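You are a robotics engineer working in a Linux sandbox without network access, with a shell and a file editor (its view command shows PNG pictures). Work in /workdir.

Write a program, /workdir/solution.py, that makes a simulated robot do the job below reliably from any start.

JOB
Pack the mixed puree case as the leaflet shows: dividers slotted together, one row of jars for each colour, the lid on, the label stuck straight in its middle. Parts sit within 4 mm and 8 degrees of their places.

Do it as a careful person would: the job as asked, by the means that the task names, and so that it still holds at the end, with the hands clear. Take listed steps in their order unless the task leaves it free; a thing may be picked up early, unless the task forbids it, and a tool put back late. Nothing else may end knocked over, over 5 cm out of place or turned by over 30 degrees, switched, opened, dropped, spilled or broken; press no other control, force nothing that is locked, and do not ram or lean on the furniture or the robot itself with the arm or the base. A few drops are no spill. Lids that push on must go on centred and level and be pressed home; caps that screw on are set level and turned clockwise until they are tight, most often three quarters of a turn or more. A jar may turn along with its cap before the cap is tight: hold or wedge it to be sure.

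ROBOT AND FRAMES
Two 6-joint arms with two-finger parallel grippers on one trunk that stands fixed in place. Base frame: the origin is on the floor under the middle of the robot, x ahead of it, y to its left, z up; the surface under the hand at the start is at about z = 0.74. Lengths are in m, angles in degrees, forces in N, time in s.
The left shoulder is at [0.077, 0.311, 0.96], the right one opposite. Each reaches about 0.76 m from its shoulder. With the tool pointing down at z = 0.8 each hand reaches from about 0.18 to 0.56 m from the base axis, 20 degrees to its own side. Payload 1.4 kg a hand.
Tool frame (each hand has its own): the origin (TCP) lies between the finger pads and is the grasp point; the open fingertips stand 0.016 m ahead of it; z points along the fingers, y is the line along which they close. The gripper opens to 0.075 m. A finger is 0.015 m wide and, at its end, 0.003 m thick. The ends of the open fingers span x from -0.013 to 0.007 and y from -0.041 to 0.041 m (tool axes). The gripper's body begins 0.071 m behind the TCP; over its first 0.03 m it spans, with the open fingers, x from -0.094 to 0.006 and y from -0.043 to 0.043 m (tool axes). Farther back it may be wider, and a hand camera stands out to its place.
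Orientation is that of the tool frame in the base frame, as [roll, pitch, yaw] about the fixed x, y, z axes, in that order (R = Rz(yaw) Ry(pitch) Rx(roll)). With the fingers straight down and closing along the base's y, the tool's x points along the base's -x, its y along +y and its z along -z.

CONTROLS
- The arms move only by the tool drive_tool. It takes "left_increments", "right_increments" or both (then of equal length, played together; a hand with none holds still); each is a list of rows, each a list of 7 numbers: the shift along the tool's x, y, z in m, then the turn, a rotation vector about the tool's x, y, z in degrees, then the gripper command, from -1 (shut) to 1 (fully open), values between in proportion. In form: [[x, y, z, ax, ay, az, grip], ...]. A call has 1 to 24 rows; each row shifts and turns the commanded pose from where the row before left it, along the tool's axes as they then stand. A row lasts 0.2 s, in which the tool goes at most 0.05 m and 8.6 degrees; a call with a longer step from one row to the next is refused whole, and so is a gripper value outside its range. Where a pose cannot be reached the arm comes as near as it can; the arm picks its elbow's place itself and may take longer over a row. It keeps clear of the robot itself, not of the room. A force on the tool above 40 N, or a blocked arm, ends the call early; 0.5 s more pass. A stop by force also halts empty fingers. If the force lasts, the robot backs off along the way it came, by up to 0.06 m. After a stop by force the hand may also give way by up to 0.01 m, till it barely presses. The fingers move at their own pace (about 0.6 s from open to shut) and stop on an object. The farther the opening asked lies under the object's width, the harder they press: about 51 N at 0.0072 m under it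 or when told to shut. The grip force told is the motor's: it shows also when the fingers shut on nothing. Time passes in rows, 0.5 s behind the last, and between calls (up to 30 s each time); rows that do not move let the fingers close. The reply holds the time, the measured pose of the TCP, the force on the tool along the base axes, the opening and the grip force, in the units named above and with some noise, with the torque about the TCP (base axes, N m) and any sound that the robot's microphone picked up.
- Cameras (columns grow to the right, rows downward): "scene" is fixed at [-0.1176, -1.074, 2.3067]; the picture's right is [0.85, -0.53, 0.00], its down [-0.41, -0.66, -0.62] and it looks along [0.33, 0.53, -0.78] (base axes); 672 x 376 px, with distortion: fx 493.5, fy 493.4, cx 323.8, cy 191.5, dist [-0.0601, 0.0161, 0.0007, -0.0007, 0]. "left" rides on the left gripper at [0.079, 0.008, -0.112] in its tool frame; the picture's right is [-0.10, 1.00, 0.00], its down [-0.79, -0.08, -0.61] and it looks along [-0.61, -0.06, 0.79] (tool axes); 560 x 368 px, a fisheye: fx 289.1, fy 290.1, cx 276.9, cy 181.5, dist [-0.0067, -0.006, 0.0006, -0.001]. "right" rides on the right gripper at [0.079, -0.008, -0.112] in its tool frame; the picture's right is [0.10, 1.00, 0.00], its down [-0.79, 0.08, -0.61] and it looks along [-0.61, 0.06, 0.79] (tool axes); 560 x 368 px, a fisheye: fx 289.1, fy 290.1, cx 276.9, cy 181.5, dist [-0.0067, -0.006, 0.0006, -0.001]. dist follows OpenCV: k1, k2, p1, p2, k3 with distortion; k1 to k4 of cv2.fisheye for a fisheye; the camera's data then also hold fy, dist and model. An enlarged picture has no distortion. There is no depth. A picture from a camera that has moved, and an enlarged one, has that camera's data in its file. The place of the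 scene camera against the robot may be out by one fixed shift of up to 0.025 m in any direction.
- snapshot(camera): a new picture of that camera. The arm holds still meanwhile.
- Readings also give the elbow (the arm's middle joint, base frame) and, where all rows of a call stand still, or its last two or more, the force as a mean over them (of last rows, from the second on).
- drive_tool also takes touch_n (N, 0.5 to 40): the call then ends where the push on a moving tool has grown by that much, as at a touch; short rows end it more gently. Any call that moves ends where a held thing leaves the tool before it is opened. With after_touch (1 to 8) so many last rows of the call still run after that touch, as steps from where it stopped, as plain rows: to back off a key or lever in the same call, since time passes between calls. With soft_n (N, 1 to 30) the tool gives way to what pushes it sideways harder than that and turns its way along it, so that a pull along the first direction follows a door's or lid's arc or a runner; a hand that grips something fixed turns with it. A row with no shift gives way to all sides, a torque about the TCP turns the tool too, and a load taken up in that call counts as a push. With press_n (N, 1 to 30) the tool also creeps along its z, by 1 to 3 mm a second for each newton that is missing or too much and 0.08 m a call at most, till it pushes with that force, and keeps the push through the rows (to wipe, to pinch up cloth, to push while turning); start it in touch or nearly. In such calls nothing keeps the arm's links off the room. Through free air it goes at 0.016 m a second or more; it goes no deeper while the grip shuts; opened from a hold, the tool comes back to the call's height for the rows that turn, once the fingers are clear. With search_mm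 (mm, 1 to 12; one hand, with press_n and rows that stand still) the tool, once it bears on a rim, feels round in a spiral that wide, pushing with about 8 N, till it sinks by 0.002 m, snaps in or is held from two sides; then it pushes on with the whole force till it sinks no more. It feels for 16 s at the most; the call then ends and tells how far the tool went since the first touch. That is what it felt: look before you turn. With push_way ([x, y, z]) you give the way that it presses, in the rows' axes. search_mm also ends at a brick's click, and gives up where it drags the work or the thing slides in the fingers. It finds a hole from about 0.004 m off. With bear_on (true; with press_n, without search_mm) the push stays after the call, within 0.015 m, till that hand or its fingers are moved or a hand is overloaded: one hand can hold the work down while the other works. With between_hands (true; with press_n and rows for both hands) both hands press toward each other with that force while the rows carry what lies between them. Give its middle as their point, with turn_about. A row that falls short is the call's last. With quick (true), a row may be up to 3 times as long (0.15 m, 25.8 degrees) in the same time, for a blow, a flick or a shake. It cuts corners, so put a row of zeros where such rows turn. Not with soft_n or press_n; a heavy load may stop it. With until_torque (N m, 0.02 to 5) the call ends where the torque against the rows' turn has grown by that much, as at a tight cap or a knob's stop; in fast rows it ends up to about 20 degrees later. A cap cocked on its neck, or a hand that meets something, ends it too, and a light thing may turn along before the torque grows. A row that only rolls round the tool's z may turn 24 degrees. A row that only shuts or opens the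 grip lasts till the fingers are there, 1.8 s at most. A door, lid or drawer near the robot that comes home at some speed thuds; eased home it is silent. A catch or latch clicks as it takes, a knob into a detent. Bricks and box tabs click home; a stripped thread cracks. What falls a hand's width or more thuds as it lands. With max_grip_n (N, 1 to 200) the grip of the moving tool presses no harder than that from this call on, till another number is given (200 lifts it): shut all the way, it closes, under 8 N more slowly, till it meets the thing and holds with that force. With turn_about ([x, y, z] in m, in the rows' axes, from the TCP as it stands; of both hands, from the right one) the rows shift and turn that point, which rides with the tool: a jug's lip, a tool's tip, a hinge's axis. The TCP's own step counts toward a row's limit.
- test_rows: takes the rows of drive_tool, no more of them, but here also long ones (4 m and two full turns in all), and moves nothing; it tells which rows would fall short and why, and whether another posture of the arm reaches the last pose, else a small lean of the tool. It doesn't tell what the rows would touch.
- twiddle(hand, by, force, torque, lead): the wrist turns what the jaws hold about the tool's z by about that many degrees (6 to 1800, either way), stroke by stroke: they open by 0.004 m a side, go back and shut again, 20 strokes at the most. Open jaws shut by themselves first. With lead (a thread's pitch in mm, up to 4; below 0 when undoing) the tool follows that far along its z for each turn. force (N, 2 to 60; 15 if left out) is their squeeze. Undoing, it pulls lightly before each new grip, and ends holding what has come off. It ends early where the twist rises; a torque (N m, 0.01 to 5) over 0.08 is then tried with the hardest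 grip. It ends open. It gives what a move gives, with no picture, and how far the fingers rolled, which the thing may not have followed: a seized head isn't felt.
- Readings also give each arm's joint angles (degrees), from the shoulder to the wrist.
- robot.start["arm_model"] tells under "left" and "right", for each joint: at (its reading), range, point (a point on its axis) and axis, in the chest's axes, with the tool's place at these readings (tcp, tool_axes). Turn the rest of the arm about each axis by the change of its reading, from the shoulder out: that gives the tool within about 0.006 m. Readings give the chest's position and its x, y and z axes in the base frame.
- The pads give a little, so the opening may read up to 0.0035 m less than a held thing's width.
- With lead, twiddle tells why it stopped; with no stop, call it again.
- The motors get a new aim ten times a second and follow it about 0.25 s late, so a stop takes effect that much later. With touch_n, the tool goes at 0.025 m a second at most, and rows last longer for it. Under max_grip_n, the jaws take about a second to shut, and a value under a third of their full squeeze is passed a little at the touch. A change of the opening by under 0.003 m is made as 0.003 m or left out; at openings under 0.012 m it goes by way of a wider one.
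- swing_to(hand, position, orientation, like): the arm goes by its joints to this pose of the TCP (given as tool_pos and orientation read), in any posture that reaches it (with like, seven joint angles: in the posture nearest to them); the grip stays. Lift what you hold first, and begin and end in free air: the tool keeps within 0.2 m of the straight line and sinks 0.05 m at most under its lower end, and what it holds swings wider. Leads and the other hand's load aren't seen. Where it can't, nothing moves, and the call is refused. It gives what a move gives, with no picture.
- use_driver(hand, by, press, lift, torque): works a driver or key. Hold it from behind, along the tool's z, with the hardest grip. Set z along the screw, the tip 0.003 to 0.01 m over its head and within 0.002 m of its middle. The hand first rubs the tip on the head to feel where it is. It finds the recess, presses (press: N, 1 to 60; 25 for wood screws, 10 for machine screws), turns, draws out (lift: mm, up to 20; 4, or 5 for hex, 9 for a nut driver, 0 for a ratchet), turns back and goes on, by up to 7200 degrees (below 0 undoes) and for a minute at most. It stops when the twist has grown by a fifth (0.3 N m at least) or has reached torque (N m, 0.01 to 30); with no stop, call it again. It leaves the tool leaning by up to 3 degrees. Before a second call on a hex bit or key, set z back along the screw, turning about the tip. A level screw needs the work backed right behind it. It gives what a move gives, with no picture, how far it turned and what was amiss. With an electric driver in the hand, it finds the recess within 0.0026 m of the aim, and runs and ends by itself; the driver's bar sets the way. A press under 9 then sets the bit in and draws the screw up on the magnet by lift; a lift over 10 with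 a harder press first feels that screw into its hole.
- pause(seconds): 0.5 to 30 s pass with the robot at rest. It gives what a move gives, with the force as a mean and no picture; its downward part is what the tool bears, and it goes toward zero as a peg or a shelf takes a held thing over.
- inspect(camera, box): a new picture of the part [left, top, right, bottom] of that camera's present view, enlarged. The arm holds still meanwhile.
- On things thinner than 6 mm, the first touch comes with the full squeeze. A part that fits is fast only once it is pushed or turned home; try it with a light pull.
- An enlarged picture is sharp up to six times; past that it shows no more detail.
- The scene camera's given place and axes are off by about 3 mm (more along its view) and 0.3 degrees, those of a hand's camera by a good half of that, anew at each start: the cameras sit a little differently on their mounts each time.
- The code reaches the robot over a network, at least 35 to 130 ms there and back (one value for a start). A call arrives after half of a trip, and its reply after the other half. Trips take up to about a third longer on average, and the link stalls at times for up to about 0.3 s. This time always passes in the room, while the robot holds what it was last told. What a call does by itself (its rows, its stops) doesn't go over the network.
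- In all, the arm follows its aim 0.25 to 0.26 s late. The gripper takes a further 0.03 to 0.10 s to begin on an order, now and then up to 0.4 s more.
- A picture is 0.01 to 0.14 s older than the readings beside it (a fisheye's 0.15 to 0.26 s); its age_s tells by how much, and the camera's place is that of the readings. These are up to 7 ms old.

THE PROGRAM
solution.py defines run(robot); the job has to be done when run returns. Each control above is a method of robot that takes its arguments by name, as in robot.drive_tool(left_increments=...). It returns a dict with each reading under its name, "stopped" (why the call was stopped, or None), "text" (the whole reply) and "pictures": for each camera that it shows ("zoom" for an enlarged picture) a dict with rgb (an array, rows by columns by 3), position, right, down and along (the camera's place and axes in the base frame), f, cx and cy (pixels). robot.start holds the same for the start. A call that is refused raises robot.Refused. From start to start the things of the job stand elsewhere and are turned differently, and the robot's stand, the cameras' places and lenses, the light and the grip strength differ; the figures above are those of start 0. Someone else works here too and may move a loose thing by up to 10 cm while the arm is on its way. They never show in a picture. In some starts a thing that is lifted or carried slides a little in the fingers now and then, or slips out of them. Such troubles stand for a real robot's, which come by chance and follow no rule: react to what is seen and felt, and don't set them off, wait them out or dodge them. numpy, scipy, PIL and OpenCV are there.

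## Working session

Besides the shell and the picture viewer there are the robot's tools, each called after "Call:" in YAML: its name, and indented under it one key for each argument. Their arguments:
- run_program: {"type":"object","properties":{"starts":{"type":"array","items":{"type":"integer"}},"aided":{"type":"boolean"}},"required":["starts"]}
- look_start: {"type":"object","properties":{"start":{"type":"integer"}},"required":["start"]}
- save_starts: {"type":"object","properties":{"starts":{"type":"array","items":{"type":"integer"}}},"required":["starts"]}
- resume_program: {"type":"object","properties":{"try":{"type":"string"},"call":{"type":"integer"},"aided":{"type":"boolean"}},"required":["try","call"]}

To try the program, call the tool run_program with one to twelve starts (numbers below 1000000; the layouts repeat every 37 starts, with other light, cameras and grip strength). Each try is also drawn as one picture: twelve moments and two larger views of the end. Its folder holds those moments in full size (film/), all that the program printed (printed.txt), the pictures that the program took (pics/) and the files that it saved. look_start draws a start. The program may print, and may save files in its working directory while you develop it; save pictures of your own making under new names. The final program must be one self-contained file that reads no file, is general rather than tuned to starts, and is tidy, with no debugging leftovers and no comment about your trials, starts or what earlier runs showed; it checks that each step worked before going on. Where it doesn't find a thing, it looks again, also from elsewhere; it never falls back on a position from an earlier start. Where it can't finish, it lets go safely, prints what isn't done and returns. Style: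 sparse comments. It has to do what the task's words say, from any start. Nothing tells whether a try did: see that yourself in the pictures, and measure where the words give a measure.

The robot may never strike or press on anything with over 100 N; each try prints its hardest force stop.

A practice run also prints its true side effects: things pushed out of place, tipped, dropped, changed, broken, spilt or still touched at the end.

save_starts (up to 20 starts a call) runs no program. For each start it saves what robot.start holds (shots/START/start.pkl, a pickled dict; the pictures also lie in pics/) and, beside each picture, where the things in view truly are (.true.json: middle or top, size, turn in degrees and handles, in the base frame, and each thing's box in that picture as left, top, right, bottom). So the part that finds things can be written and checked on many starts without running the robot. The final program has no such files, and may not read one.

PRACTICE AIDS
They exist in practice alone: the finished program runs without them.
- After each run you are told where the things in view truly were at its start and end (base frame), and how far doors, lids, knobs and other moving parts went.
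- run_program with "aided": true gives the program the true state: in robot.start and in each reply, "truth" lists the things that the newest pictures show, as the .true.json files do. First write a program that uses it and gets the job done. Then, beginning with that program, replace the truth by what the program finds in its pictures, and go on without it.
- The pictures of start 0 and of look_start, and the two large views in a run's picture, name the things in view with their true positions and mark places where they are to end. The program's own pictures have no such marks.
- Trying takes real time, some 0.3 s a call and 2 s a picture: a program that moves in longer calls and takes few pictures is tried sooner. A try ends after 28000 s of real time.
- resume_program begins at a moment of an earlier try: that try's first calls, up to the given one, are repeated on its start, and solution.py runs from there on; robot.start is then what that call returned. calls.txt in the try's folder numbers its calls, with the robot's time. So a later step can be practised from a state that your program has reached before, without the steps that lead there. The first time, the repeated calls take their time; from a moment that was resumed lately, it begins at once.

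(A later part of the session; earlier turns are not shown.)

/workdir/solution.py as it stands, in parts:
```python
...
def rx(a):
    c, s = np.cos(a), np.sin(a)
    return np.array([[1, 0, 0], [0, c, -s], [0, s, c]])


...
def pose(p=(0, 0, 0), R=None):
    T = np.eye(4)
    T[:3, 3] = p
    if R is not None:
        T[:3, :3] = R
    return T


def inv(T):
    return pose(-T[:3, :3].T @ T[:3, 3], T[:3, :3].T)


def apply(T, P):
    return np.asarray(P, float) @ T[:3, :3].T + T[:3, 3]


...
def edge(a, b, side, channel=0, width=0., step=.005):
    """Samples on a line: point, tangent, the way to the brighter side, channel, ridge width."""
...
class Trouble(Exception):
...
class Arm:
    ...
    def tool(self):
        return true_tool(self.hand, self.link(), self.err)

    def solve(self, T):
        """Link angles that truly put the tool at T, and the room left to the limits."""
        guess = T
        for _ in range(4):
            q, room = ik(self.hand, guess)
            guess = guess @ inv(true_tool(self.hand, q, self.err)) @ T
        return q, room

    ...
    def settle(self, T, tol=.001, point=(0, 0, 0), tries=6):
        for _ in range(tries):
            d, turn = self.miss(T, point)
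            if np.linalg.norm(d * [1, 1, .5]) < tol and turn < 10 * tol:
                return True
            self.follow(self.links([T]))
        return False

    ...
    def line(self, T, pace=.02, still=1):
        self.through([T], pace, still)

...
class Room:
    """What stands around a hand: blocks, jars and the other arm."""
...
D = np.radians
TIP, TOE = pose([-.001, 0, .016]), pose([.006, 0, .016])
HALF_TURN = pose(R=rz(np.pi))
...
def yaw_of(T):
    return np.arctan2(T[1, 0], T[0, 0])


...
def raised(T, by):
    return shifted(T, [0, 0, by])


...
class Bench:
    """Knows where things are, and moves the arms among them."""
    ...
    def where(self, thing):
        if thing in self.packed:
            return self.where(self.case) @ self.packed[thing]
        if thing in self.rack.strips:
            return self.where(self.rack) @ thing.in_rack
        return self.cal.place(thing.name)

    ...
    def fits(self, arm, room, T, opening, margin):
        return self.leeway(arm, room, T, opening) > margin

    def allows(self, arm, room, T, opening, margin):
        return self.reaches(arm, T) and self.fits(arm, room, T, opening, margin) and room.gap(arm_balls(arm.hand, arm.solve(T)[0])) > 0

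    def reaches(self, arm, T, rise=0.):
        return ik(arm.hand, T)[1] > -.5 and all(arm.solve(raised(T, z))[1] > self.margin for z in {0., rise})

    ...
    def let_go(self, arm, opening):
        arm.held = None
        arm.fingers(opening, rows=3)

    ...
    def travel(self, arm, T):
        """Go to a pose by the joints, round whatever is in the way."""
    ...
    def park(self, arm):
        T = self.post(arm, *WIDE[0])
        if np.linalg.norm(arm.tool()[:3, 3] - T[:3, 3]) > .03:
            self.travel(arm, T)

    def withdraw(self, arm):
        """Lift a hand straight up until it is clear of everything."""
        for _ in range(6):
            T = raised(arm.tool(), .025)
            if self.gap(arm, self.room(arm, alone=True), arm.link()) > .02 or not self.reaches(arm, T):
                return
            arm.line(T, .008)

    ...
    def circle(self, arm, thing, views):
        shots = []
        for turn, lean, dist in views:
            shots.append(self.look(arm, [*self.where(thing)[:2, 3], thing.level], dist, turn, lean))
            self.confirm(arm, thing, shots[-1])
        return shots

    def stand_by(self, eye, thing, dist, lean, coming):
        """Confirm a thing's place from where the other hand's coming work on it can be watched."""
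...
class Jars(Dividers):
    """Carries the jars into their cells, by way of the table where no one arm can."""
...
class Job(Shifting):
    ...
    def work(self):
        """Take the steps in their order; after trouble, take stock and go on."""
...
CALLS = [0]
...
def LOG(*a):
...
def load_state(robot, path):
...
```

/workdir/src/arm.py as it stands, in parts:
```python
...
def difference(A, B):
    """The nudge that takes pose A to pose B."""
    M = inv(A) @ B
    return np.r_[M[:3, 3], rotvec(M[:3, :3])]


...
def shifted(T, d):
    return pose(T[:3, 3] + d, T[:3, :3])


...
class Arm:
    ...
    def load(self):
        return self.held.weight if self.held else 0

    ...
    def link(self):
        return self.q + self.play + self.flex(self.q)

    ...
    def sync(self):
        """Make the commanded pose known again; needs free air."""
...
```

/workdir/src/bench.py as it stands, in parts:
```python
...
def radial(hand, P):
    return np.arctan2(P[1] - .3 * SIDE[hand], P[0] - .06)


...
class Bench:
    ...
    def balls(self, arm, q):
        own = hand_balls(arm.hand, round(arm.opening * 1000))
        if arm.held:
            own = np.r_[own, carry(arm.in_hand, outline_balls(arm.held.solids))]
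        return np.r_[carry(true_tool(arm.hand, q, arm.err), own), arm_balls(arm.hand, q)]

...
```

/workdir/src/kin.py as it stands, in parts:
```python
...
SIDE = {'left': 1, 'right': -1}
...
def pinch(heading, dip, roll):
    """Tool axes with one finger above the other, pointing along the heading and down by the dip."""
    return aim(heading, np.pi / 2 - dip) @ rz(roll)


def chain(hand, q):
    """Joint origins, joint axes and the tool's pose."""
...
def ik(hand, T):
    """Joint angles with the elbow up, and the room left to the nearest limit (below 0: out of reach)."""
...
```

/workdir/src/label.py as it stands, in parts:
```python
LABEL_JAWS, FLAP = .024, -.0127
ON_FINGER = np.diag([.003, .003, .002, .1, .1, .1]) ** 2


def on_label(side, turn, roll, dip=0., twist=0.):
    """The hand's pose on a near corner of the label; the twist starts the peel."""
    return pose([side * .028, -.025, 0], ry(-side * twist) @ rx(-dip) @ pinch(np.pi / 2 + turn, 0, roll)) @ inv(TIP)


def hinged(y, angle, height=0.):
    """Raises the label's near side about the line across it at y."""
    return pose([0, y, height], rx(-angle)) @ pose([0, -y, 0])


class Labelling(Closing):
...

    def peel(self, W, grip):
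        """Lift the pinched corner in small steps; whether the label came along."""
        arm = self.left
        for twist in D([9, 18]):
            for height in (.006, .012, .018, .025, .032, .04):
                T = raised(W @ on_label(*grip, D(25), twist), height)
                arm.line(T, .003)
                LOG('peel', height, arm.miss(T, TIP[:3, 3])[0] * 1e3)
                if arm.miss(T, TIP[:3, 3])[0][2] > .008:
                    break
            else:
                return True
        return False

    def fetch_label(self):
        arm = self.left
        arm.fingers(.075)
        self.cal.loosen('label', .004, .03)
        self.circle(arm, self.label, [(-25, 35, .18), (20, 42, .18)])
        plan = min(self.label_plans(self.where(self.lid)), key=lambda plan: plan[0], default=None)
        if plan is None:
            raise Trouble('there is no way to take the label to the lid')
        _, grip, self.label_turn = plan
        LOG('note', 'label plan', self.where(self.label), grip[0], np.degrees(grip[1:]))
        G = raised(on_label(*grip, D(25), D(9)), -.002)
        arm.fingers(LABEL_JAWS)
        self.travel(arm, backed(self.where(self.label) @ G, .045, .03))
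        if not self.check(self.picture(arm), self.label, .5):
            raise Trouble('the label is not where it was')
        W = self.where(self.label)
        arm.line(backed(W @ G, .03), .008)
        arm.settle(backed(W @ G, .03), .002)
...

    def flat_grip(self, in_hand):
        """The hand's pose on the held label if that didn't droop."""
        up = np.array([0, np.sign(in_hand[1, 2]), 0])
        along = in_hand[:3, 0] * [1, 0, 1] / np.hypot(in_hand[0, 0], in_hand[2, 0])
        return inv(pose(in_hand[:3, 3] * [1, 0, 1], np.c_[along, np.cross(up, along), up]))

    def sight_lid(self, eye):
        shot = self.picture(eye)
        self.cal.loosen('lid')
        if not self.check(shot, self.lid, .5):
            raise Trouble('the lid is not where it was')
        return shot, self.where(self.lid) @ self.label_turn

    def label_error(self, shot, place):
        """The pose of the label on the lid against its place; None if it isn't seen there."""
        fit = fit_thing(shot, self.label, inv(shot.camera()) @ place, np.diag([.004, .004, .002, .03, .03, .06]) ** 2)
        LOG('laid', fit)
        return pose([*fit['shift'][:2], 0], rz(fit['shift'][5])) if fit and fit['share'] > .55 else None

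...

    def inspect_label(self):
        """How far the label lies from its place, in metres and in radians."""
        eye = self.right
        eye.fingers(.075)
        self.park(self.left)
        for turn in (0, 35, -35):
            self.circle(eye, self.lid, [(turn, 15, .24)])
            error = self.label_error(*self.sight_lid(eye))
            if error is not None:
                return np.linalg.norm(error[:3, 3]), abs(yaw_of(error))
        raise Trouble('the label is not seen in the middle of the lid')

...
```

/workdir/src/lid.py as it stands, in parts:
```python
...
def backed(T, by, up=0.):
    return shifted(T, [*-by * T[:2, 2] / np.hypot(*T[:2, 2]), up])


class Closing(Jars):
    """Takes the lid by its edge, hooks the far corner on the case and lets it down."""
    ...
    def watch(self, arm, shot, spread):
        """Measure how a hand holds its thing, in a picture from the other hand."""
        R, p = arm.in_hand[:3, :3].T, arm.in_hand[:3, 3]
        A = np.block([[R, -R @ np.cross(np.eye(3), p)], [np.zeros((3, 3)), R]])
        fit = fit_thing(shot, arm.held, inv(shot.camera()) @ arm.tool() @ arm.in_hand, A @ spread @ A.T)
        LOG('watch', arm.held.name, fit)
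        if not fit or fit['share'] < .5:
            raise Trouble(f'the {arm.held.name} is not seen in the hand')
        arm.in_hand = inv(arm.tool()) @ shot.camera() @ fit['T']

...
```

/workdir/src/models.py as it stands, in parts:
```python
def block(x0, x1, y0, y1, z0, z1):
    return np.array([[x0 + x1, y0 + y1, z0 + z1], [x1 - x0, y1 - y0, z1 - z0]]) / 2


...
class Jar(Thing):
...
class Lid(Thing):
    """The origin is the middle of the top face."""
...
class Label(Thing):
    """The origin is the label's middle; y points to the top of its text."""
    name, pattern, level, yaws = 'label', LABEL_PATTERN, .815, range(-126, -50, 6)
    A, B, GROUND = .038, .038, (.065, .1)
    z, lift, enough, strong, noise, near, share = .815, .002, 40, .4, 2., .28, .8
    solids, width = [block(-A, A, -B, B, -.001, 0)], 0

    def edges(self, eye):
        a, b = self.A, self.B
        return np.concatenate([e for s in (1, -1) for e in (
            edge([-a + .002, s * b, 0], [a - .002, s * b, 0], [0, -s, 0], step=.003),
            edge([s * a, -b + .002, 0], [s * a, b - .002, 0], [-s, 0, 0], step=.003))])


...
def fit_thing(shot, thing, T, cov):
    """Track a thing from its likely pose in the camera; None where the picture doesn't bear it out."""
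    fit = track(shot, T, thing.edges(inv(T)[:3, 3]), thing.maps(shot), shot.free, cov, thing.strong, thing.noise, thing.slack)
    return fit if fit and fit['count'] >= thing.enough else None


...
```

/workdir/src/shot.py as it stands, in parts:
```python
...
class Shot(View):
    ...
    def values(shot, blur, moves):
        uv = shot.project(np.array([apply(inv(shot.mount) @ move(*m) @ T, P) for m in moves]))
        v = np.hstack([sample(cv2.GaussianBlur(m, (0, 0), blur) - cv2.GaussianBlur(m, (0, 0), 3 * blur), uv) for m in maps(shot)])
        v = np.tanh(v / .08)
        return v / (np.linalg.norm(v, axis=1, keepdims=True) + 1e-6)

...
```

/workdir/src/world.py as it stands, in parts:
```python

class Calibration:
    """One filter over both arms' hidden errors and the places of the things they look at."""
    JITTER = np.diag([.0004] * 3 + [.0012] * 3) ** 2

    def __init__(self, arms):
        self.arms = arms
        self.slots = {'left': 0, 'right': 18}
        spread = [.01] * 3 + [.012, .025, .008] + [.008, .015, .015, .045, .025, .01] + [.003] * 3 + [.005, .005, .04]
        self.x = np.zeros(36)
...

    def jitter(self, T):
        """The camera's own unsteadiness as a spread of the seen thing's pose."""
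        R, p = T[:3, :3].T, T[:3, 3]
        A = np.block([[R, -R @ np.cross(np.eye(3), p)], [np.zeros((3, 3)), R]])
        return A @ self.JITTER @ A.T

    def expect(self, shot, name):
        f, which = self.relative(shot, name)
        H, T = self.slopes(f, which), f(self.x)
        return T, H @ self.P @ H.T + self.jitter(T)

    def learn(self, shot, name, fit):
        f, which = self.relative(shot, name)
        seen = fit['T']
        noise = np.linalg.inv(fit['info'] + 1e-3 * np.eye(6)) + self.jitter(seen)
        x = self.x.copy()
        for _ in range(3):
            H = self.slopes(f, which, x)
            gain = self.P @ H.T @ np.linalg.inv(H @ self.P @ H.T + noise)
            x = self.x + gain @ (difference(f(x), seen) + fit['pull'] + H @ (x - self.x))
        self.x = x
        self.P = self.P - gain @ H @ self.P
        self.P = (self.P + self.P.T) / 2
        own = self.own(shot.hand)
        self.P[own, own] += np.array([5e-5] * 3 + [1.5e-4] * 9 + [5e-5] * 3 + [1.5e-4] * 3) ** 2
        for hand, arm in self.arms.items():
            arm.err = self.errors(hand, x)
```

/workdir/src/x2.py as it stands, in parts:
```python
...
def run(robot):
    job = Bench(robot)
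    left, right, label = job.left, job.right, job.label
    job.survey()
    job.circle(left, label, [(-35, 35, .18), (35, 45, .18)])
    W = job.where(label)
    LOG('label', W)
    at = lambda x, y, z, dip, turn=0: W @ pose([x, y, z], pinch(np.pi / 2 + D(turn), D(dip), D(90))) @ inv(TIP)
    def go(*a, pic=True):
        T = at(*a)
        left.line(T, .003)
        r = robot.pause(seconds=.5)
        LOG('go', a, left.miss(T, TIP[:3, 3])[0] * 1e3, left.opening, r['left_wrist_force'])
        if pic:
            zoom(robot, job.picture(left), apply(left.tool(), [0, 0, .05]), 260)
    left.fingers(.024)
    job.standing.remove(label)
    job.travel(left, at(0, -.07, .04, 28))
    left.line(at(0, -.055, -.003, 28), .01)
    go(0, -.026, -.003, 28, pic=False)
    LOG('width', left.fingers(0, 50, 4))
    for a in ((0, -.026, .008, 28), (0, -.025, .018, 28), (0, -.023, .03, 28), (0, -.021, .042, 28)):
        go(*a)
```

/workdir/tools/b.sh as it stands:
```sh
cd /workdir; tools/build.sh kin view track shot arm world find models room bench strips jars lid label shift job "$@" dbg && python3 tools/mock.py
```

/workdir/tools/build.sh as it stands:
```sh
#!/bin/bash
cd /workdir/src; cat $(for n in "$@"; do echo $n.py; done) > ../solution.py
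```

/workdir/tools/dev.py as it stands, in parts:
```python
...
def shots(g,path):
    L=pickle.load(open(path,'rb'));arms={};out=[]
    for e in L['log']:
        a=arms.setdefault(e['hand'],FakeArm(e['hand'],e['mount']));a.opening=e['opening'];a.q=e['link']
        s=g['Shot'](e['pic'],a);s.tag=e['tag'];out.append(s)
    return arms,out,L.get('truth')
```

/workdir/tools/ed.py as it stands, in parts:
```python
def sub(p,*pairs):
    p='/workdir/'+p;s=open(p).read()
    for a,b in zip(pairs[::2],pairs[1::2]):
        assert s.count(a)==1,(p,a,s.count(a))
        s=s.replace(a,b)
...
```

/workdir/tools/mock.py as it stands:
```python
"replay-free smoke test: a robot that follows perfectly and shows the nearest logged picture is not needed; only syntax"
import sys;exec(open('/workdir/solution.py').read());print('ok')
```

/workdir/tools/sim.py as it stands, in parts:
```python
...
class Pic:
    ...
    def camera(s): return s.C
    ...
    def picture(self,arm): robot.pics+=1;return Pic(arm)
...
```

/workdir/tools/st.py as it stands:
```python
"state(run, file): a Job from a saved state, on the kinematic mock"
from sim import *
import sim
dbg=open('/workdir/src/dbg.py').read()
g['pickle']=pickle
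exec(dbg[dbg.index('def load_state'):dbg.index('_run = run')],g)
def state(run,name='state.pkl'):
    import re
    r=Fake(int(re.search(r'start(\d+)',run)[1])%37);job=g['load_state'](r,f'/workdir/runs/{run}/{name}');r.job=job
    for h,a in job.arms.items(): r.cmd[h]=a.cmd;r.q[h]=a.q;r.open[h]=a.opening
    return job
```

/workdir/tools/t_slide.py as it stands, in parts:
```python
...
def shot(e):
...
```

```bash
cd /workdir/tools; cat > e1.py <<'E'
from ed import sub
s=open('/workdir/src/label.py').read()
a,b=s.index('def hinged('),s.index('    def peel(')
s=s[:a]+'''def laying(grip, dip, slope, height=0.):
    """The hand's pose over the label's place, with the flap at a dip and the rest sloping down to the far edge."""
    run = Label.B - FLAP
    return pose([0, Label.B - run * np.cos(slope), height + run * np.sin(slope)], rx(-dip)) @ pose([0, -FLAP, 0]) @ grip


def undrooped(in_hand):
    """The hand's pose on the held label's flap, and the angle by which the rest droops."""
    up = np.array([0, np.sign(in_hand[1, 2]), 0])
    along = in_hand[:3, 0] * [1, 0, 1] / np.hypot(in_hand[0, 0], in_hand[2, 0])
    grip = pose([0, FLAP, 0]) @ inv(pose(apply(in_hand, [0, FLAP, 0]), np.c_[along, np.cross(up, along), up]))
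    return grip, -np.arcsin((grip @ in_hand)[2, 1])


class Labelling(Closing):
    """Peels the label off by a corner and rolls it onto the lid."""

    def label_path(self, place, grip, dip):
        """The hand's poses: high over the lid, far edge down, laid up to the flap, drawn away."""
        poses = [place @ laying(grip, dip, slope, height) for slope, height in ((dip, .022), (dip, 0), (0, .001))]
        return poses + [backed(poses[-1], .03, .008)]

    def label_plans(self, top):
        """The ways to bring the label to a lid that lies at top: cost, pinch, turn on the lid and dip there."""
        arm, W = self.left, self.where(self.label)
        room, lid = self.room(arm, [self.label], True), Room([(top, Lid.solids[0])], [], [])
        for side, turn, roll in product((-1, 1), D(range(-8, 41, 8)), D([90, -90])):
            grip = side, side * turn, roll
            T = W @ on_label(*grip, D(25), D(9))
            poses = [backed(T, .035), T, raised(T, .05), W @ on_label(*grip, D(25), D(18))]
            if not (self.reaches(arm, poses[3]) and all(self.allows(arm, room, P, LABEL_JAWS, .002) for P in poses[:3])):
                continue
            for F, dip in product((pose(), HALF_TURN), D([29, 36, 43])):
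                path = self.label_path(top @ F, on_label(*grip), dip)
                space = min(arm.solve(P)[1] for P in poses + path)
                if space > self.margin and self.fits(arm, lid, raised(path[2], .004), .008, .002):
                    yield .1 / space + abs(turn - D(8)) + 3 * dip, grip, F, dip

'''+s[b:]
a,b=s.index('    def flat_grip('),s.index('    def inspect_label(')
s=s[:a]+'''    def sight_label(self, shot, M, spread, pivot, part):
        """Fit the label beyond y = part, likely at M from its place with a spread about a pivot; None if it isn't seen."""
        T, cov = self.cal.expect(shot, 'lid')
        lid = fit_thing(shot, self.lid, T, 4 * cov)
        if not lid or lid['share'] < .5:
            raise Trouble('the lid is not where it was')
        place = lid['T'] @ self.label_turn
        fit = fit_thing(shot, Label(part), place @ M, about(pivot, spread))
        LOG('sight', lid, fit, *([inv(place) @ fit['T'] @ pose([0, Label.B, 0])] if fit else []))
        return inv(place) @ fit['T'] if fit and fit['share'] > .6 else None

    def lay_label(self):
        """Set the far edge down and lower the rest onto the lid, keeping the edge on its line by sight."""
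        arm, eye, dip = self.left, self.right, self.label_dip

        def ahead():
            return self.label_path(self.where(self.lid) @ self.label_turn, inv(arm.in_hand), dip)
        LOG('state', self)
        self.stand_by(eye, self.lid, .24, 12, lambda: ahead()[::2])
        self.travel(arm, ahead()[0])
        place, far = self.where(self.lid) @ self.label_turn, np.array([0, Label.B, 0])
        for height, scale in ((.009, 1), (.004, .3), (0, .3)):
            M = self.sight_label(self.picture(eye), inv(place) @ arm.tool() @ arm.in_hand, scale ** 2 * ON_FINGER,
                                 inv(arm.in_hand)[:3, 3], -Label.B if scale == 1 else FLAP)
            if M is None:
                raise Trouble('the label is not seen in the hand')
            arm.in_hand = inv(arm.tool()) @ place @ M
            grip, droop = undrooped(arm.in_hand)
            T = place @ laying(grip, dip, dip + droop, height)
            arm.line(T, .003)
            arm.settle(T, .0007, apply(arm.in_hand, far))
            LOG('hover', np.degrees(droop), arm.miss(T, apply(arm.in_hand, far))[0] @ place[:3, :3] * 1e3)
        fix = np.zeros(3)
        for slope in (dip + droop) * np.array([.8, .55, .3, 0, 0]):
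            T = place @ pose(fix) @ laying(grip, dip, slope, .001)
            arm.line(T, .002)
            arm.settle(T, .0007, TIP[:3, 3], 4)
            M = self.sight_label(self.picture(eye), pose(far, rx(-slope / 2)) @ pose(-far), ON_LID, far, -FLAP)
            miss = arm.miss(T, TIP[:3, 3])[0] @ place[:3, :3]
            LOG('lay', np.degrees(slope), fix * 1e3, miss * 1e3)
            if M is not None:
                fix = np.clip(fix - .8 * (apply(M, far) - far + miss) * [1, 1, 0], -.003, .003)
        self.let_go(arm, .012)
        self.laid = True
        arm.line(backed(arm.tool(), .03, .008), .003)
        self.withdraw(arm)

'''+s[b:]
open('/workdir/src/label.py','w').write(s)
sub('src/label.py', "ON_FINGER = np.diag([.003, .003, .002, .1, .1, .1]) ** 2\n", "ON_FINGER = np.diag([.003, .003, .002, .1, .1, .1]) ** 2\nON_LID = np.diag([.003, .003, .0003, .15, .01, .04]) ** 2\n",
"_, grip, self.label_turn = plan", "_, grip, self.label_turn, self.label_dip = plan", "np.degrees(grip[1:]))", "np.degrees([*grip[1:], self.label_dip]))",
'''            self.circle(eye, self.lid, [(turn, 15, .24)])
            error = self.label_error(*self.sight_lid(eye))
            if error is not None:
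                return np.linalg.norm(error[:3, 3]), abs(yaw_of(error))
''','''            shot, = self.circle(eye, self.lid, [(turn, 15, .24)])
            M = self.sight_label(shot, pose(), np.diag([.005, .005, .001, .03, .03, .08]) ** 2, np.zeros(3), -Label.B)
            if M is not None:
                LOG('laid', M)
                return np.hypot(*M[:2, 3]), abs(yaw_of(M))
''')
sub('src/models.py', '''    z, lift, enough, strong, noise, near, share = .815, .002, 40, .4, 2., .28, .8
    solids, width = [block(-A, A, -B, B, -.001, 0)], 0

    def edges(self, eye):
        a, b = self.A, self.B
        return np.concatenate([e for s in (1, -1) for e in (
            edge([-a + .002, s * b, 0], [a - .002, s * b, 0], [0, -s, 0], step=.003),
            edge([s * a, -b + .002, 0], [s * a, b - .002, 0], [-s, 0, 0], step=.003))])
''','''    z, lift, strong, noise, near, share = .815, .002, .4, 2., .28, .8
    solids, width = [block(-A, A, -B, B, -.001, 0)], 0

    def __init__(self, part=-B):
        self.part = part
        self.enough = .45 * len(self.edges(None))

    def edges(self, eye):
        """The outline of the part beyond y = self.part."""
        a, b = self.A, self.B
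        E = [edge([-a + .002, s * b, 0], [a - .002, s * b, 0], [0, -s, 0], step=.003) for s in (1, -1) if s * b >= self.part]
        return np.concatenate(E + [edge([s * a, self.part + .002, 0], [s * a, b - .002, 0], [-s, 0, 0], step=.003) for s in (1, -1)])
''')
sub('src/lid.py', '''        R, p = arm.in_hand[:3, :3].T, arm.in_hand[:3, 3]
        A = np.block([[R, -R @ np.cross(np.eye(3), p)], [np.zeros((3, 3)), R]])
        fit = fit_thing(shot, arm.held, inv(shot.camera()) @ arm.tool() @ arm.in_hand, A @ spread @ A.T)
''', '''        fit = fit_thing(shot, arm.held, inv(shot.camera()) @ arm.tool() @ arm.in_hand, seen_from(arm.in_hand, spread))
''')
sub('src/label.py', "about(pivot, spread)", "seen_from(pose(-pivot), spread)")
sub('src/world.py', '''    def jitter(self, T):
        """The camera's own unsteadiness as a spread of the seen thing's pose."""
        R, p = T[:3, :3].T, T[:3, 3]
        A = np.block([[R, -R @ np.cross(np.eye(3), p)], [np.zeros((3, 3)), R]])
        return A @ self.JITTER @ A.T

''', '', "H.T + self.jitter(T)", "H.T + seen_from(T, self.JITTER)", "self.jitter(seen)", "seen_from(seen, self.JITTER)",
'''class Calibration:''', '''def seen_from(T, spread):
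    """The spread of a pose T in its own axes, given that of the frame which carries it."""
    R, p = T[:3, :3].T, T[:3, 3]
    A = np.block([[R, -R @ np.cross(np.eye(3), p)], [np.zeros((3, 3)), R]])
    return A @ spread @ A.T


class Calibration:''')
E
python3 e1.py; cat > stubs.py <<'E'
Bench.measure_held = lambda self, shot: True
true_mount = lambda shots: shots[0].arm.mount
Jar.shows_cap = lambda *a: True
Jars.count_cells = lambda *a: None
Closing.watch = lambda *a: None
Closing.lid_corners = lambda self: (apply(raised(self.where(self.case), .078), [[x, y, 0] for x in (-.1, .1) for y in (-.07, .07)]), np.zeros(3))
Labelling.sight_label = lambda self, shot, M, *a: M
E
cat > /workdir/tools/res.sh <<'E'
#!/bin/bash
# res.sh RUN CALL [python statements] : solution.py resumes from that saved state
cat > /workdir/src/xr.py <<EOF


def run(robot):
    global JOB
    job = JOB = load_state(robot, '/workdir/runs/$1/state_$2.pkl')
    CALLS[0] = $2
    job.troubles = 0
    ${3:-job.work()}
    job.park(job.left)
    job.park(job.right)
EOF
/workdir/tools/b.sh xr
E
chmod +x res.sh; grep " state " ../runs/043_start{0,4,1}/log.txt | grep -E "state 1[89]"; ./b.sh x3;  export OMP_NUM_THREADS=1; (timeout 500 python3 sim.py -v 1 | grep -E "label plan|calls|hover|lay |Error|line" > /tmp/a.txt &  timeout 500 python3 sim.py -v 0 | grep -E "label plan|calls|Error|line" > /tmp/b.txt; wait); cat /tmp/a.txt /tmp/b.txt | cut -c1-250 | tail -22
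```

```text
../runs/043_start0/log.txt:#124/871 state 19
../runs/043_start0/log.txt:#129/892 state 19
../runs/043_start4/log.txt:#155/970 state 18
../runs/043_start4/log.txt:#159/1003 state 19
../runs/043_start4/log.txt:#164/1027 state 19
../runs/043_start1/log.txt:#125/853 state 19
../runs/043_start1/log.txt:#130/874 state 19
ok
   note label plan [[ 0.   1.   0.   0.5]
   hover -8.708e-16 [-0.  0.  0.]
   hover -7.014e-15 [-0.  0.  0.]
   hover -1.95e-15 [ 0.2 -0.2 -0.3]
   lay 28.8 [0. 0. 0.] [-0.  0.  0.]
   lay 19.8 [ 0. -0.  0.] [-0.  0.  0.]
   lay 10.8 [ 0. -0.  0.] [-0.   0.1  0.1]
   lay 0 [ 0.  -0.1  0. ] [-0.1 -0.1  0. ]
   lay 0 [0.1 0.  0. ] [-0. -0.  0.]
1 [505. -60.] 1 ok | calls 731 pics 142 detours 0 drops [0, 0, 6, 3, 0, 0, 0, 0, 0, 0, 0, 9] slide right [-60. -30.] 0 cleared 0 92s
   note label plan [[-0.   1.   0.   0.7]
0 [488. -68.] 91 ok | calls 710 pics 138 detours 0 drops [0, 0, 0, 3, 0, 0, 0, 0, 0, 0, 6, 9] cleared 0 36s
```

```bash
cd /workdir/tools; ./res.sh 043_start0 892 "job.label_dip = D(29); job.lay_label(); job.inspect_label()"
```

```text
ok
```

Call:
resume_program:
  try: "043_start0"
  call: 892
  aided: true

```text
start 0: the program ran to its end; ended at 1349 s after 13 calls; force stops 0; side effects: case label is still touched; picture: runs/044_start0/film.png
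truly, at the start (base frame, m): puree case middle [0.484, -0.066, 0.777], turned -89.0 degrees; long divider strip middle [0.332, -0.307, 0.772], turned -94.0 degrees; long divider strip middle [0.362, -0.308, 0.772], turned -94.0 degrees; short divider strip middle [0.391, -0.31, 0.773], turned -94.0 degrees; short divider strip middle [0.421, -0.312, 0.773], turned -94.0 degrees; short divider strip middle [0.451, -0.314, 0.773], turned -94.0 degrees; puree jar middle [0.385, 0.372, 0.774], turned 77.0 degrees; puree jar middle [0.639, 0.192, 0.774], turned -55.0 degrees; puree jar middle [0.348, 0.119, 0.774], turned -125.0 degrees; puree jar middle [0.454, 0.104, 0.774], turned -73.0 degrees; puree jar middle [0.472, 0.402, 0.774], turned -42.0 degrees; puree jar middle [0.552, 0.262, 0.774], turned 167.0 degrees; puree jar middle [0.44, 0.272, 0.774], turned 44.0 degrees; puree jar middle [0.544, 0.172, 0.774], turned -94.0 degrees; puree jar middle [0.581, 0.363, 0.774], turned 158.0 degrees; puree jar middle [0.357, 0.259, 0.774], turned 7.0 degrees
truly, at the end (base frame, m): puree case middle [0.484, -0.064, 0.777], turned -89.0 degrees; case lid middle [0.482, -0.063, 0.804], turned -89.0 degrees; case label middle [0.49, -0.059, 0.848], turned -84.0 degrees; strip holder middle [0.393, -0.31, 0.752], turned -94.0 degrees; leaflet middle [0.816, 0.006, 0.873], turned -83.0 degrees; lid rest middle [0.613, -0.413, 0.767], turned -100.0 degrees
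<run_path>.Trouble: a pose is out of reach
```

```bash
cd /workdir; cat runs/044_start0/log.txt | sed -E 's/n([0-9]+\/[0-9]+) odd[0-9.]+ d\[[^]]*\] \[[^]]*\]/\1/g' | cut -c1-130
```

```text
#0/892 state 18
#1/895 check right lid 198/214
#2/898 sight 113/214 76/92 (0.0061 0.0315 0.0121|[-37.7  -3.   -0.8])
#2/905 text ['left hand out of reach, approached as far as the arm can: row 1 (row 1: the arm would meet the other arm; short by 0
#2/905 stopped left a pose is out of reach
#2/905 Traceback (most recent call last):
  File "solution.py", line 2316, in run
    try: _run(Counted(robot))
         ~~~~^^^^^^^^^^^^^^^^
  File "solution.py", line 2249, in run
    job.label_dip = D(29); job.lay_label(); job.inspect_label()
                           ~~~~~~~~~~~~~^^
  File "solution.py", line 1975, in lay_label
    arm.settle(T, .0007, apply(arm.in_hand, far))
    ~~~~~~~~~~^^^^^^^^^^^^^^^^^^^^^^^^^^^^^^^^^^^
  File "solution.py", line 563, in settle
    self.follow(self.links([T]))
    ~~~~~~~~~~~^^^^^^^^^^^^^^^^^
  File "solution.py", line 2291, in _f
    _follow(self, path, *a, **k)
    ~~~~~~~^^^^^^^^^^^^^^^^^^^^^
  File "solution.py", line 542, in follow
    reply = self.send(poses, still)
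  File "solution.py", line 500, in send
    raise Trouble(why)
<run_path>.Trouble: a pose is out of reach
```

```bash
cd /workdir/tools; grep -o "would meet.*" ../runs/044_start0/log.txt; grep -h "robot's body" ../runs/043_start[45]/log.txt | grep -o "row [0-9]*:.*"; cat > /tmp/t1.py <<'E'
import sys; sys.path.insert(0,'/workdir/tools')
from st import *
from scipy.spatial.distance import cdist
np.set_printoptions(precision=0)
job=state(sys.argv[1])
L,R=job.left,job.right
a=job.balls(L,L.link()); b=job.balls(R,R.link())
d=cdist(a[:,:3],b[:,:3])-a[:,3,None]-b[:,3]
i,j=np.unravel_index(d.argmin(),d.shape)
print(d.min(), i,len(a),j,len(b),apply(inv(L.tool()),a[i,:3])*1e3,apply(inv(R.tool()),b[j,:3])*1e3)
for A in (L,R): print(A.tool()[:3,3]*1e3,np.degrees(A.q),chain(A.hand,A.q)[0][2:5]*1e3, A.tool()[:3,:3].T*100)
E
timeout 100 python3 /tmp/t1.py 044_start0; ls ../runs/044_start0/film | tail -3
```

```text
would meet the other arm; short by 0.005 m and 2.0 degrees)']
row 6: the arm would meet the robot's body; short by 0.005 m and 0.0 degrees)"]
row 1: the arm would meet the robot's body; short by 0.004 m and 1.0 degrees)"]
row 6: the arm would meet the robot's body; short by 0.005 m and 0.0 degrees)"]
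0.07246585953005727 360 441 5 369 [ -44.    0. -166.] [-1. 39. 16.]
[455. -89. 875.] [-59.  55.  71.  18. 140. -48.] [[ 181.   98. 1112.]
 [ 301. -102. 1015.]
 [ 323. -139.  955.]] [[ -5. 100.   3.]
 [ 49.  -0.  87.]
 [ 87.   5. -49.]]
[ 371. -236. 1054.] [  7.   4.  83.  77. 110.  52.] [[ 100. -295. 1223.]
 [ 340. -265. 1293.]
 [ 360. -262. 1222.]] [[-45. -78. -44.]
 [-86.  51.  -1.]
 [ 23.  37. -90.]]
09_964s.png
10_1188s.png
11_1349s.png
```

View /workdir/runs/044_start0/film.png

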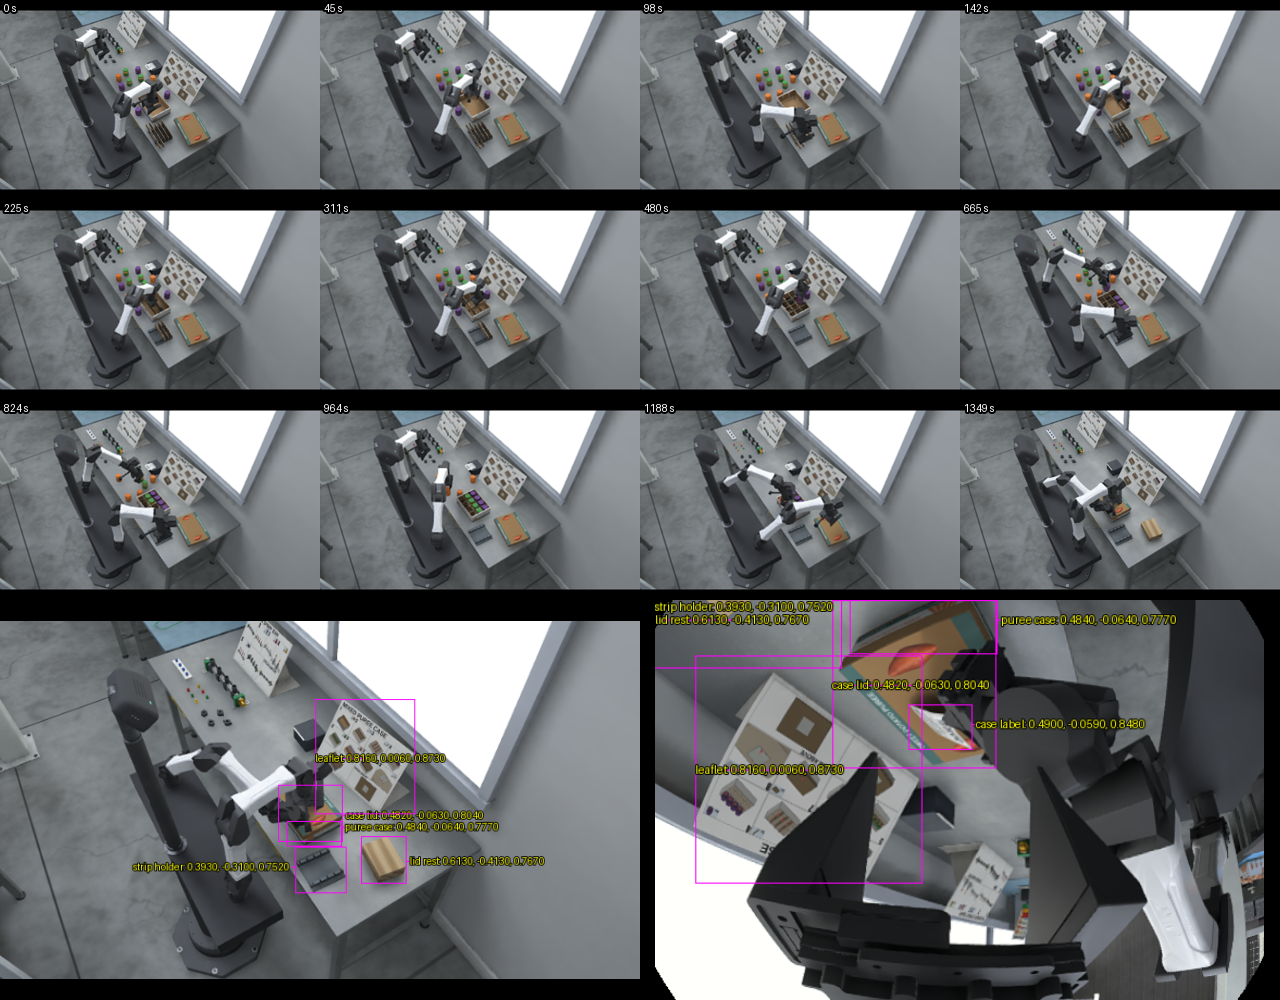

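```bash
cd /workdir; cat > src/xp.py <<'E'


def run(robot):
    job = Bench(robot)
    rng = np.random.default_rng(1)
    data = []
    def rows_for(arm, poses):
        out, at = [], arm.cmd
        for T in poses:
            d = difference(at, T); at = T
            out.append([*map(float, d[:3]), *map(float, np.degrees(d[3:])), arm.grip])
        return out
    def rand(hand, P):
        for _ in range(200):
            R = pinch(radial(hand, P) + rng.uniform(-1.2, 1.2), rng.uniform(.4, 1.7), rng.uniform(-1.7, 1.7))
            T = pose(P - R @ [-.044, 0, -.12], R)
            if ik(hand, T)[1] > .1: return T
    for arm in job.arms.values(): arm.sync()
    for n in range(8):
        still, mover = (job.left, job.right) if n % 4 < 3 else (job.right, job.left)
        job.park(mover)
        while True:
            T = rand(still.hand, np.array([rng.uniform(.33, .48), rng.uniform(-.1, .1), rng.uniform(1.02, 1.08)]))
            if T is not None and T[2, 3] > .92: break
        try: job.travel(still, T)
        except Trouble as e: LOG('t', str(e)); continue
        k = 0
        while k < 40:
            O = chain(still.hand, still.q)[0]
            c = [O[3], O[4], apply(still.tool(), [-.044, 0, -.1]), still.tool()[:3, 3], apply(still.tool(), [.08, 0, -.12]), (O[2] + O[3]) / 2][rng.integers(6)]
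            u = rng.normal(size=3); u /= np.linalg.norm(u)
            A = rand(mover.hand, c + .3 * u)
            if A is None: continue
            poses = [shifted(A, -u * .012 * i) for i in range(24)]
            ok = [ik(mover.hand, P)[1] > .03 for P in poses] + [False]
            m = ok.index(False)
            if m < 14: continue
            k += 1
            r = robot.test_rows(**{mover.hand + '_increments': rows_for(mover, poses[:m])})
            data.append(dict(still=still.hand, q=still.q.copy(), qc=ik(still.hand, still.cmd)[0], poses=poses[:m], text=r['text']))
        job.park(still)
    for arm in job.arms.values():
        k = 0
        while k < 40:
            P = np.array([rng.uniform(.3, .45), rng.uniform(-.2, .3) * SIDE[arm.hand], rng.uniform(.85, 1.1)])
            A = rand(arm.hand, P)
            if A is None: continue
            u = np.array([1, rng.uniform(-.5, .5), 0])
            poses = [shifted(A, -u * .01 * i) for i in range(24)]
            m = ([ik(arm.hand, P)[1] > .03 for P in poses] + [False]).index(False)
            if m < 10: continue
            k += 1
            r = robot.test_rows(**{arm.hand + '_increments': rows_for(arm, poses[:m])})
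            data.append(dict(still=arm.partner.hand, q=arm.partner.q.copy(), poses=poses[:m], text=r['text'], body=True))
    pickle.dump(data, open('data.pkl', 'wb'))
E
python3 - <<'E'
s=open('/workdir/src/xp.py').read().replace("job = Bench(robot)","job = Bench(robot)\n    job.jars = []")
open('/workdir/src/xp.py','w').write(s)
E
tools/b.sh xp; cd tools; python3 - <<'E'
import pickle,numpy as np,re
np.set_printoptions(precision=0,suppress=True,linewidth=200)
for run,k in (('043_start4',155),('043_start5',139)):
    L=pickle.load(open(f'/workdir/runs/{run}/log.pkl','rb'))
    for m in [m for m in L['moves'] if m['k']==k][:4]: print(run,m['hand'],m['n'],np.degrees(m['q0']),np.degrees(m['q']))
E
awk -F'[#/ ]' '$2>=154 && $2<=155' ../runs/043_start4/log.txt | cut -c1-100 | head -8
```

```text
ok
043_start4 left 15 [-33.  38.  52.  75.  85. -19.] [ 29.   2.  98.  77.  90. -23.]
043_start4 right 4 [ 55.  52. 136. -84.  21.  84.] [ 54.  44. 139. -79.  21.  84.]
043_start4 right 37 [ 55.  44. 139. -79.  21.  84.] [-31.   3.  97.  75.  91.  23.]
043_start4 right 16 [-31.   3.  97.  75.  91.  23.] [34. 44. 48. 76. 89. -2.]
043_start5 left 18 [-40.  45.  39.  76.  89.   2.] [ 32.   1.  97.  73.  87. -22.]
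043_start5 right 4 [ 61.  48. 132. -69.  15.  71.] [ 60.  41. 134. -65.  15.  71.]
043_start5 right 28 [ 60.  41. 135. -65.  15.  71.] [-32.   1.  99.  72.  90.  22.]
043_start5 right 15 [-32.   1.  99.  72.  90.  22.] [30. 49. 39. 83. 88. -4.]
#154/958 watch lid n135/144 odd0.5 d[ 0.6 -0.2  0.2] [-0.1  0.   0.1]
#154/959 lid 4 [-0.4 -0.3 -3.3] [-0.5  0.1 -0.4]
#155/960 watch lid n138/146 odd1.0 d[-0.4 -0.6  1. ] [-0.2  0.3 -0.1]
#155/962 text ["right hand out of reach, approached as far as the arm can: row 6 (row 6: the arm wou
#155/962 stopped right a pose is out of reach
#155/962 note trouble a pose is out of reach
#155/964 text ["right hand out of reach, approached as far as the arm can: row 1 (row 1: the arm wou
#155/964 stopped right a pose is out of reach
```

Call:
run_program:
  starts: [0]
  aided: true

```text
start 0: the program ran to its end; ended at 163 s after 423 calls; force stops 0; side effects: none; picture: runs/045_start0/film.png
truly, at the start (base frame, m): puree case middle [0.484, -0.066, 0.777], turned -89.0 degrees; long divider strip middle [0.332, -0.307, 0.772], turned -94.0 degrees; long divider strip middle [0.362, -0.308, 0.772], turned -94.0 degrees; short divider strip middle [0.391, -0.31, 0.773], turned -94.0 degrees; short divider strip middle [0.421, -0.312, 0.773], turned -94.0 degrees; short divider strip middle [0.451, -0.314, 0.773], turned -94.0 degrees; puree jar middle [0.385, 0.372, 0.774], turned 77.0 degrees; puree jar middle [0.639, 0.192, 0.774], turned -55.0 degrees; puree jar middle [0.348, 0.119, 0.774], turned -125.0 degrees; puree jar middle [0.454, 0.104, 0.774], turned -73.0 degrees; puree jar middle [0.472, 0.402, 0.774], turned -42.0 degrees; puree jar middle [0.552, 0.262, 0.774], turned 167.0 degrees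; puree jar middle [0.44, 0.272, 0.774], turned 44.0 degrees; puree jar middle [0.544, 0.172, 0.774], turned -94.0 degrees; puree jar middle [0.581, 0.363, 0.774], turned 158.0 degrees; puree jar middle [0.357, 0.259, 0.774], turned 7.0 degrees
truly, at the end (base frame, m): puree case middle [0.484, -0.066, 0.777], turned -89.0 degrees; long divider strip middle [0.332, -0.307, 0.772], turned -94.0 degrees; long divider strip middle [0.362, -0.308, 0.772], turned -94.0 degrees; short divider strip middle [0.391, -0.31, 0.773], turned -94.0 degrees; short divider strip middle [0.421, -0.312, 0.773], turned -94.0 degrees; short divider strip middle [0.451, -0.314, 0.773], turned -94.0 degrees; puree jar middle [0.385, 0.372, 0.774], turned 77.0 degrees; puree jar middle [0.639, 0.192, 0.774], turned -55.0 degrees; puree jar middle [0.348, 0.119, 0.774], turned -125.0 degrees; puree jar middle [0.454, 0.104, 0.774], turned -73.0 degrees; puree jar middle [0.472, 0.402, 0.774], turned -42.0 degrees; puree jar middle [0.552, 0.262, 0.774], turned 167.0 degrees; puree jar middle [0.44, 0.272, 0.774], turned 44.0 degrees; puree jar middle [0.544, 0.172, 0.774], turned -94.0 degrees; puree jar middle [0.581, 0.363, 0.774], turned 158.0 degrees; puree jar middle [0.357, 0.259, 0.774], turned 7.0 degrees
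```

```bash
cd /workdir; cat runs/045_start0/log.txt | head -5 | cut -c1-200; python3 - <<'E'
import pickle
d=pickle.load(open('/workdir/runs/045_start0/data.pkl','rb'))
print(len(d))
for x in d[:3]+d[-2:]: print(len(x['poses']),x['text'][:420],'\n')
E
```

```text
400
14 right hand would fall short: row 1, 2, 3, 4, 5, 6, 7, 8, 9, 10, 11, 12, 13, 14 (row 1: the arm would meet the robot's body; short by 0.223 m and 4.0 degrees; no clear posture reaches the last pose from here; it does with the tool turned by [23.0, 19.0, -2.0] degrees about the base axes) 

20 right hand would fall short: row 11, 12, 13, 14, 15, 16, 17, 18, 19, 20 (row 11: the arm would meet the other arm; short by 0.006 m and 0.0 degrees; no clear posture reaches the last pose from here) 

24 right hand would fall short: row 8, 9, 10, 11, 12, 13, 14, 15, 16, 17, 18, 19, 20, 21, 22, 23, 24 (row 8: the arm would meet the other arm; short by 0.013 m and 0.0 degrees; no clear posture reaches the last pose from here) 

24 right hand would fall short: row 18, 19, 20, 21, 22, 23, 24 (row 18: the arm would meet the robot's body; short by 0.013 m and 0.0 degrees; no clear posture reaches the last pose from here) 

24 right hand would fall short: row 12, 13, 14, 15, 16, 17, 18, 19, 20, 21, 22, 23, 24 (row 12: the arm would meet the robot's body; short by 0.009 m and 0.0 degrees; no clear posture reaches the last pose from here) 
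cat: runs/045_start0/log.txt: No such file or directory
```

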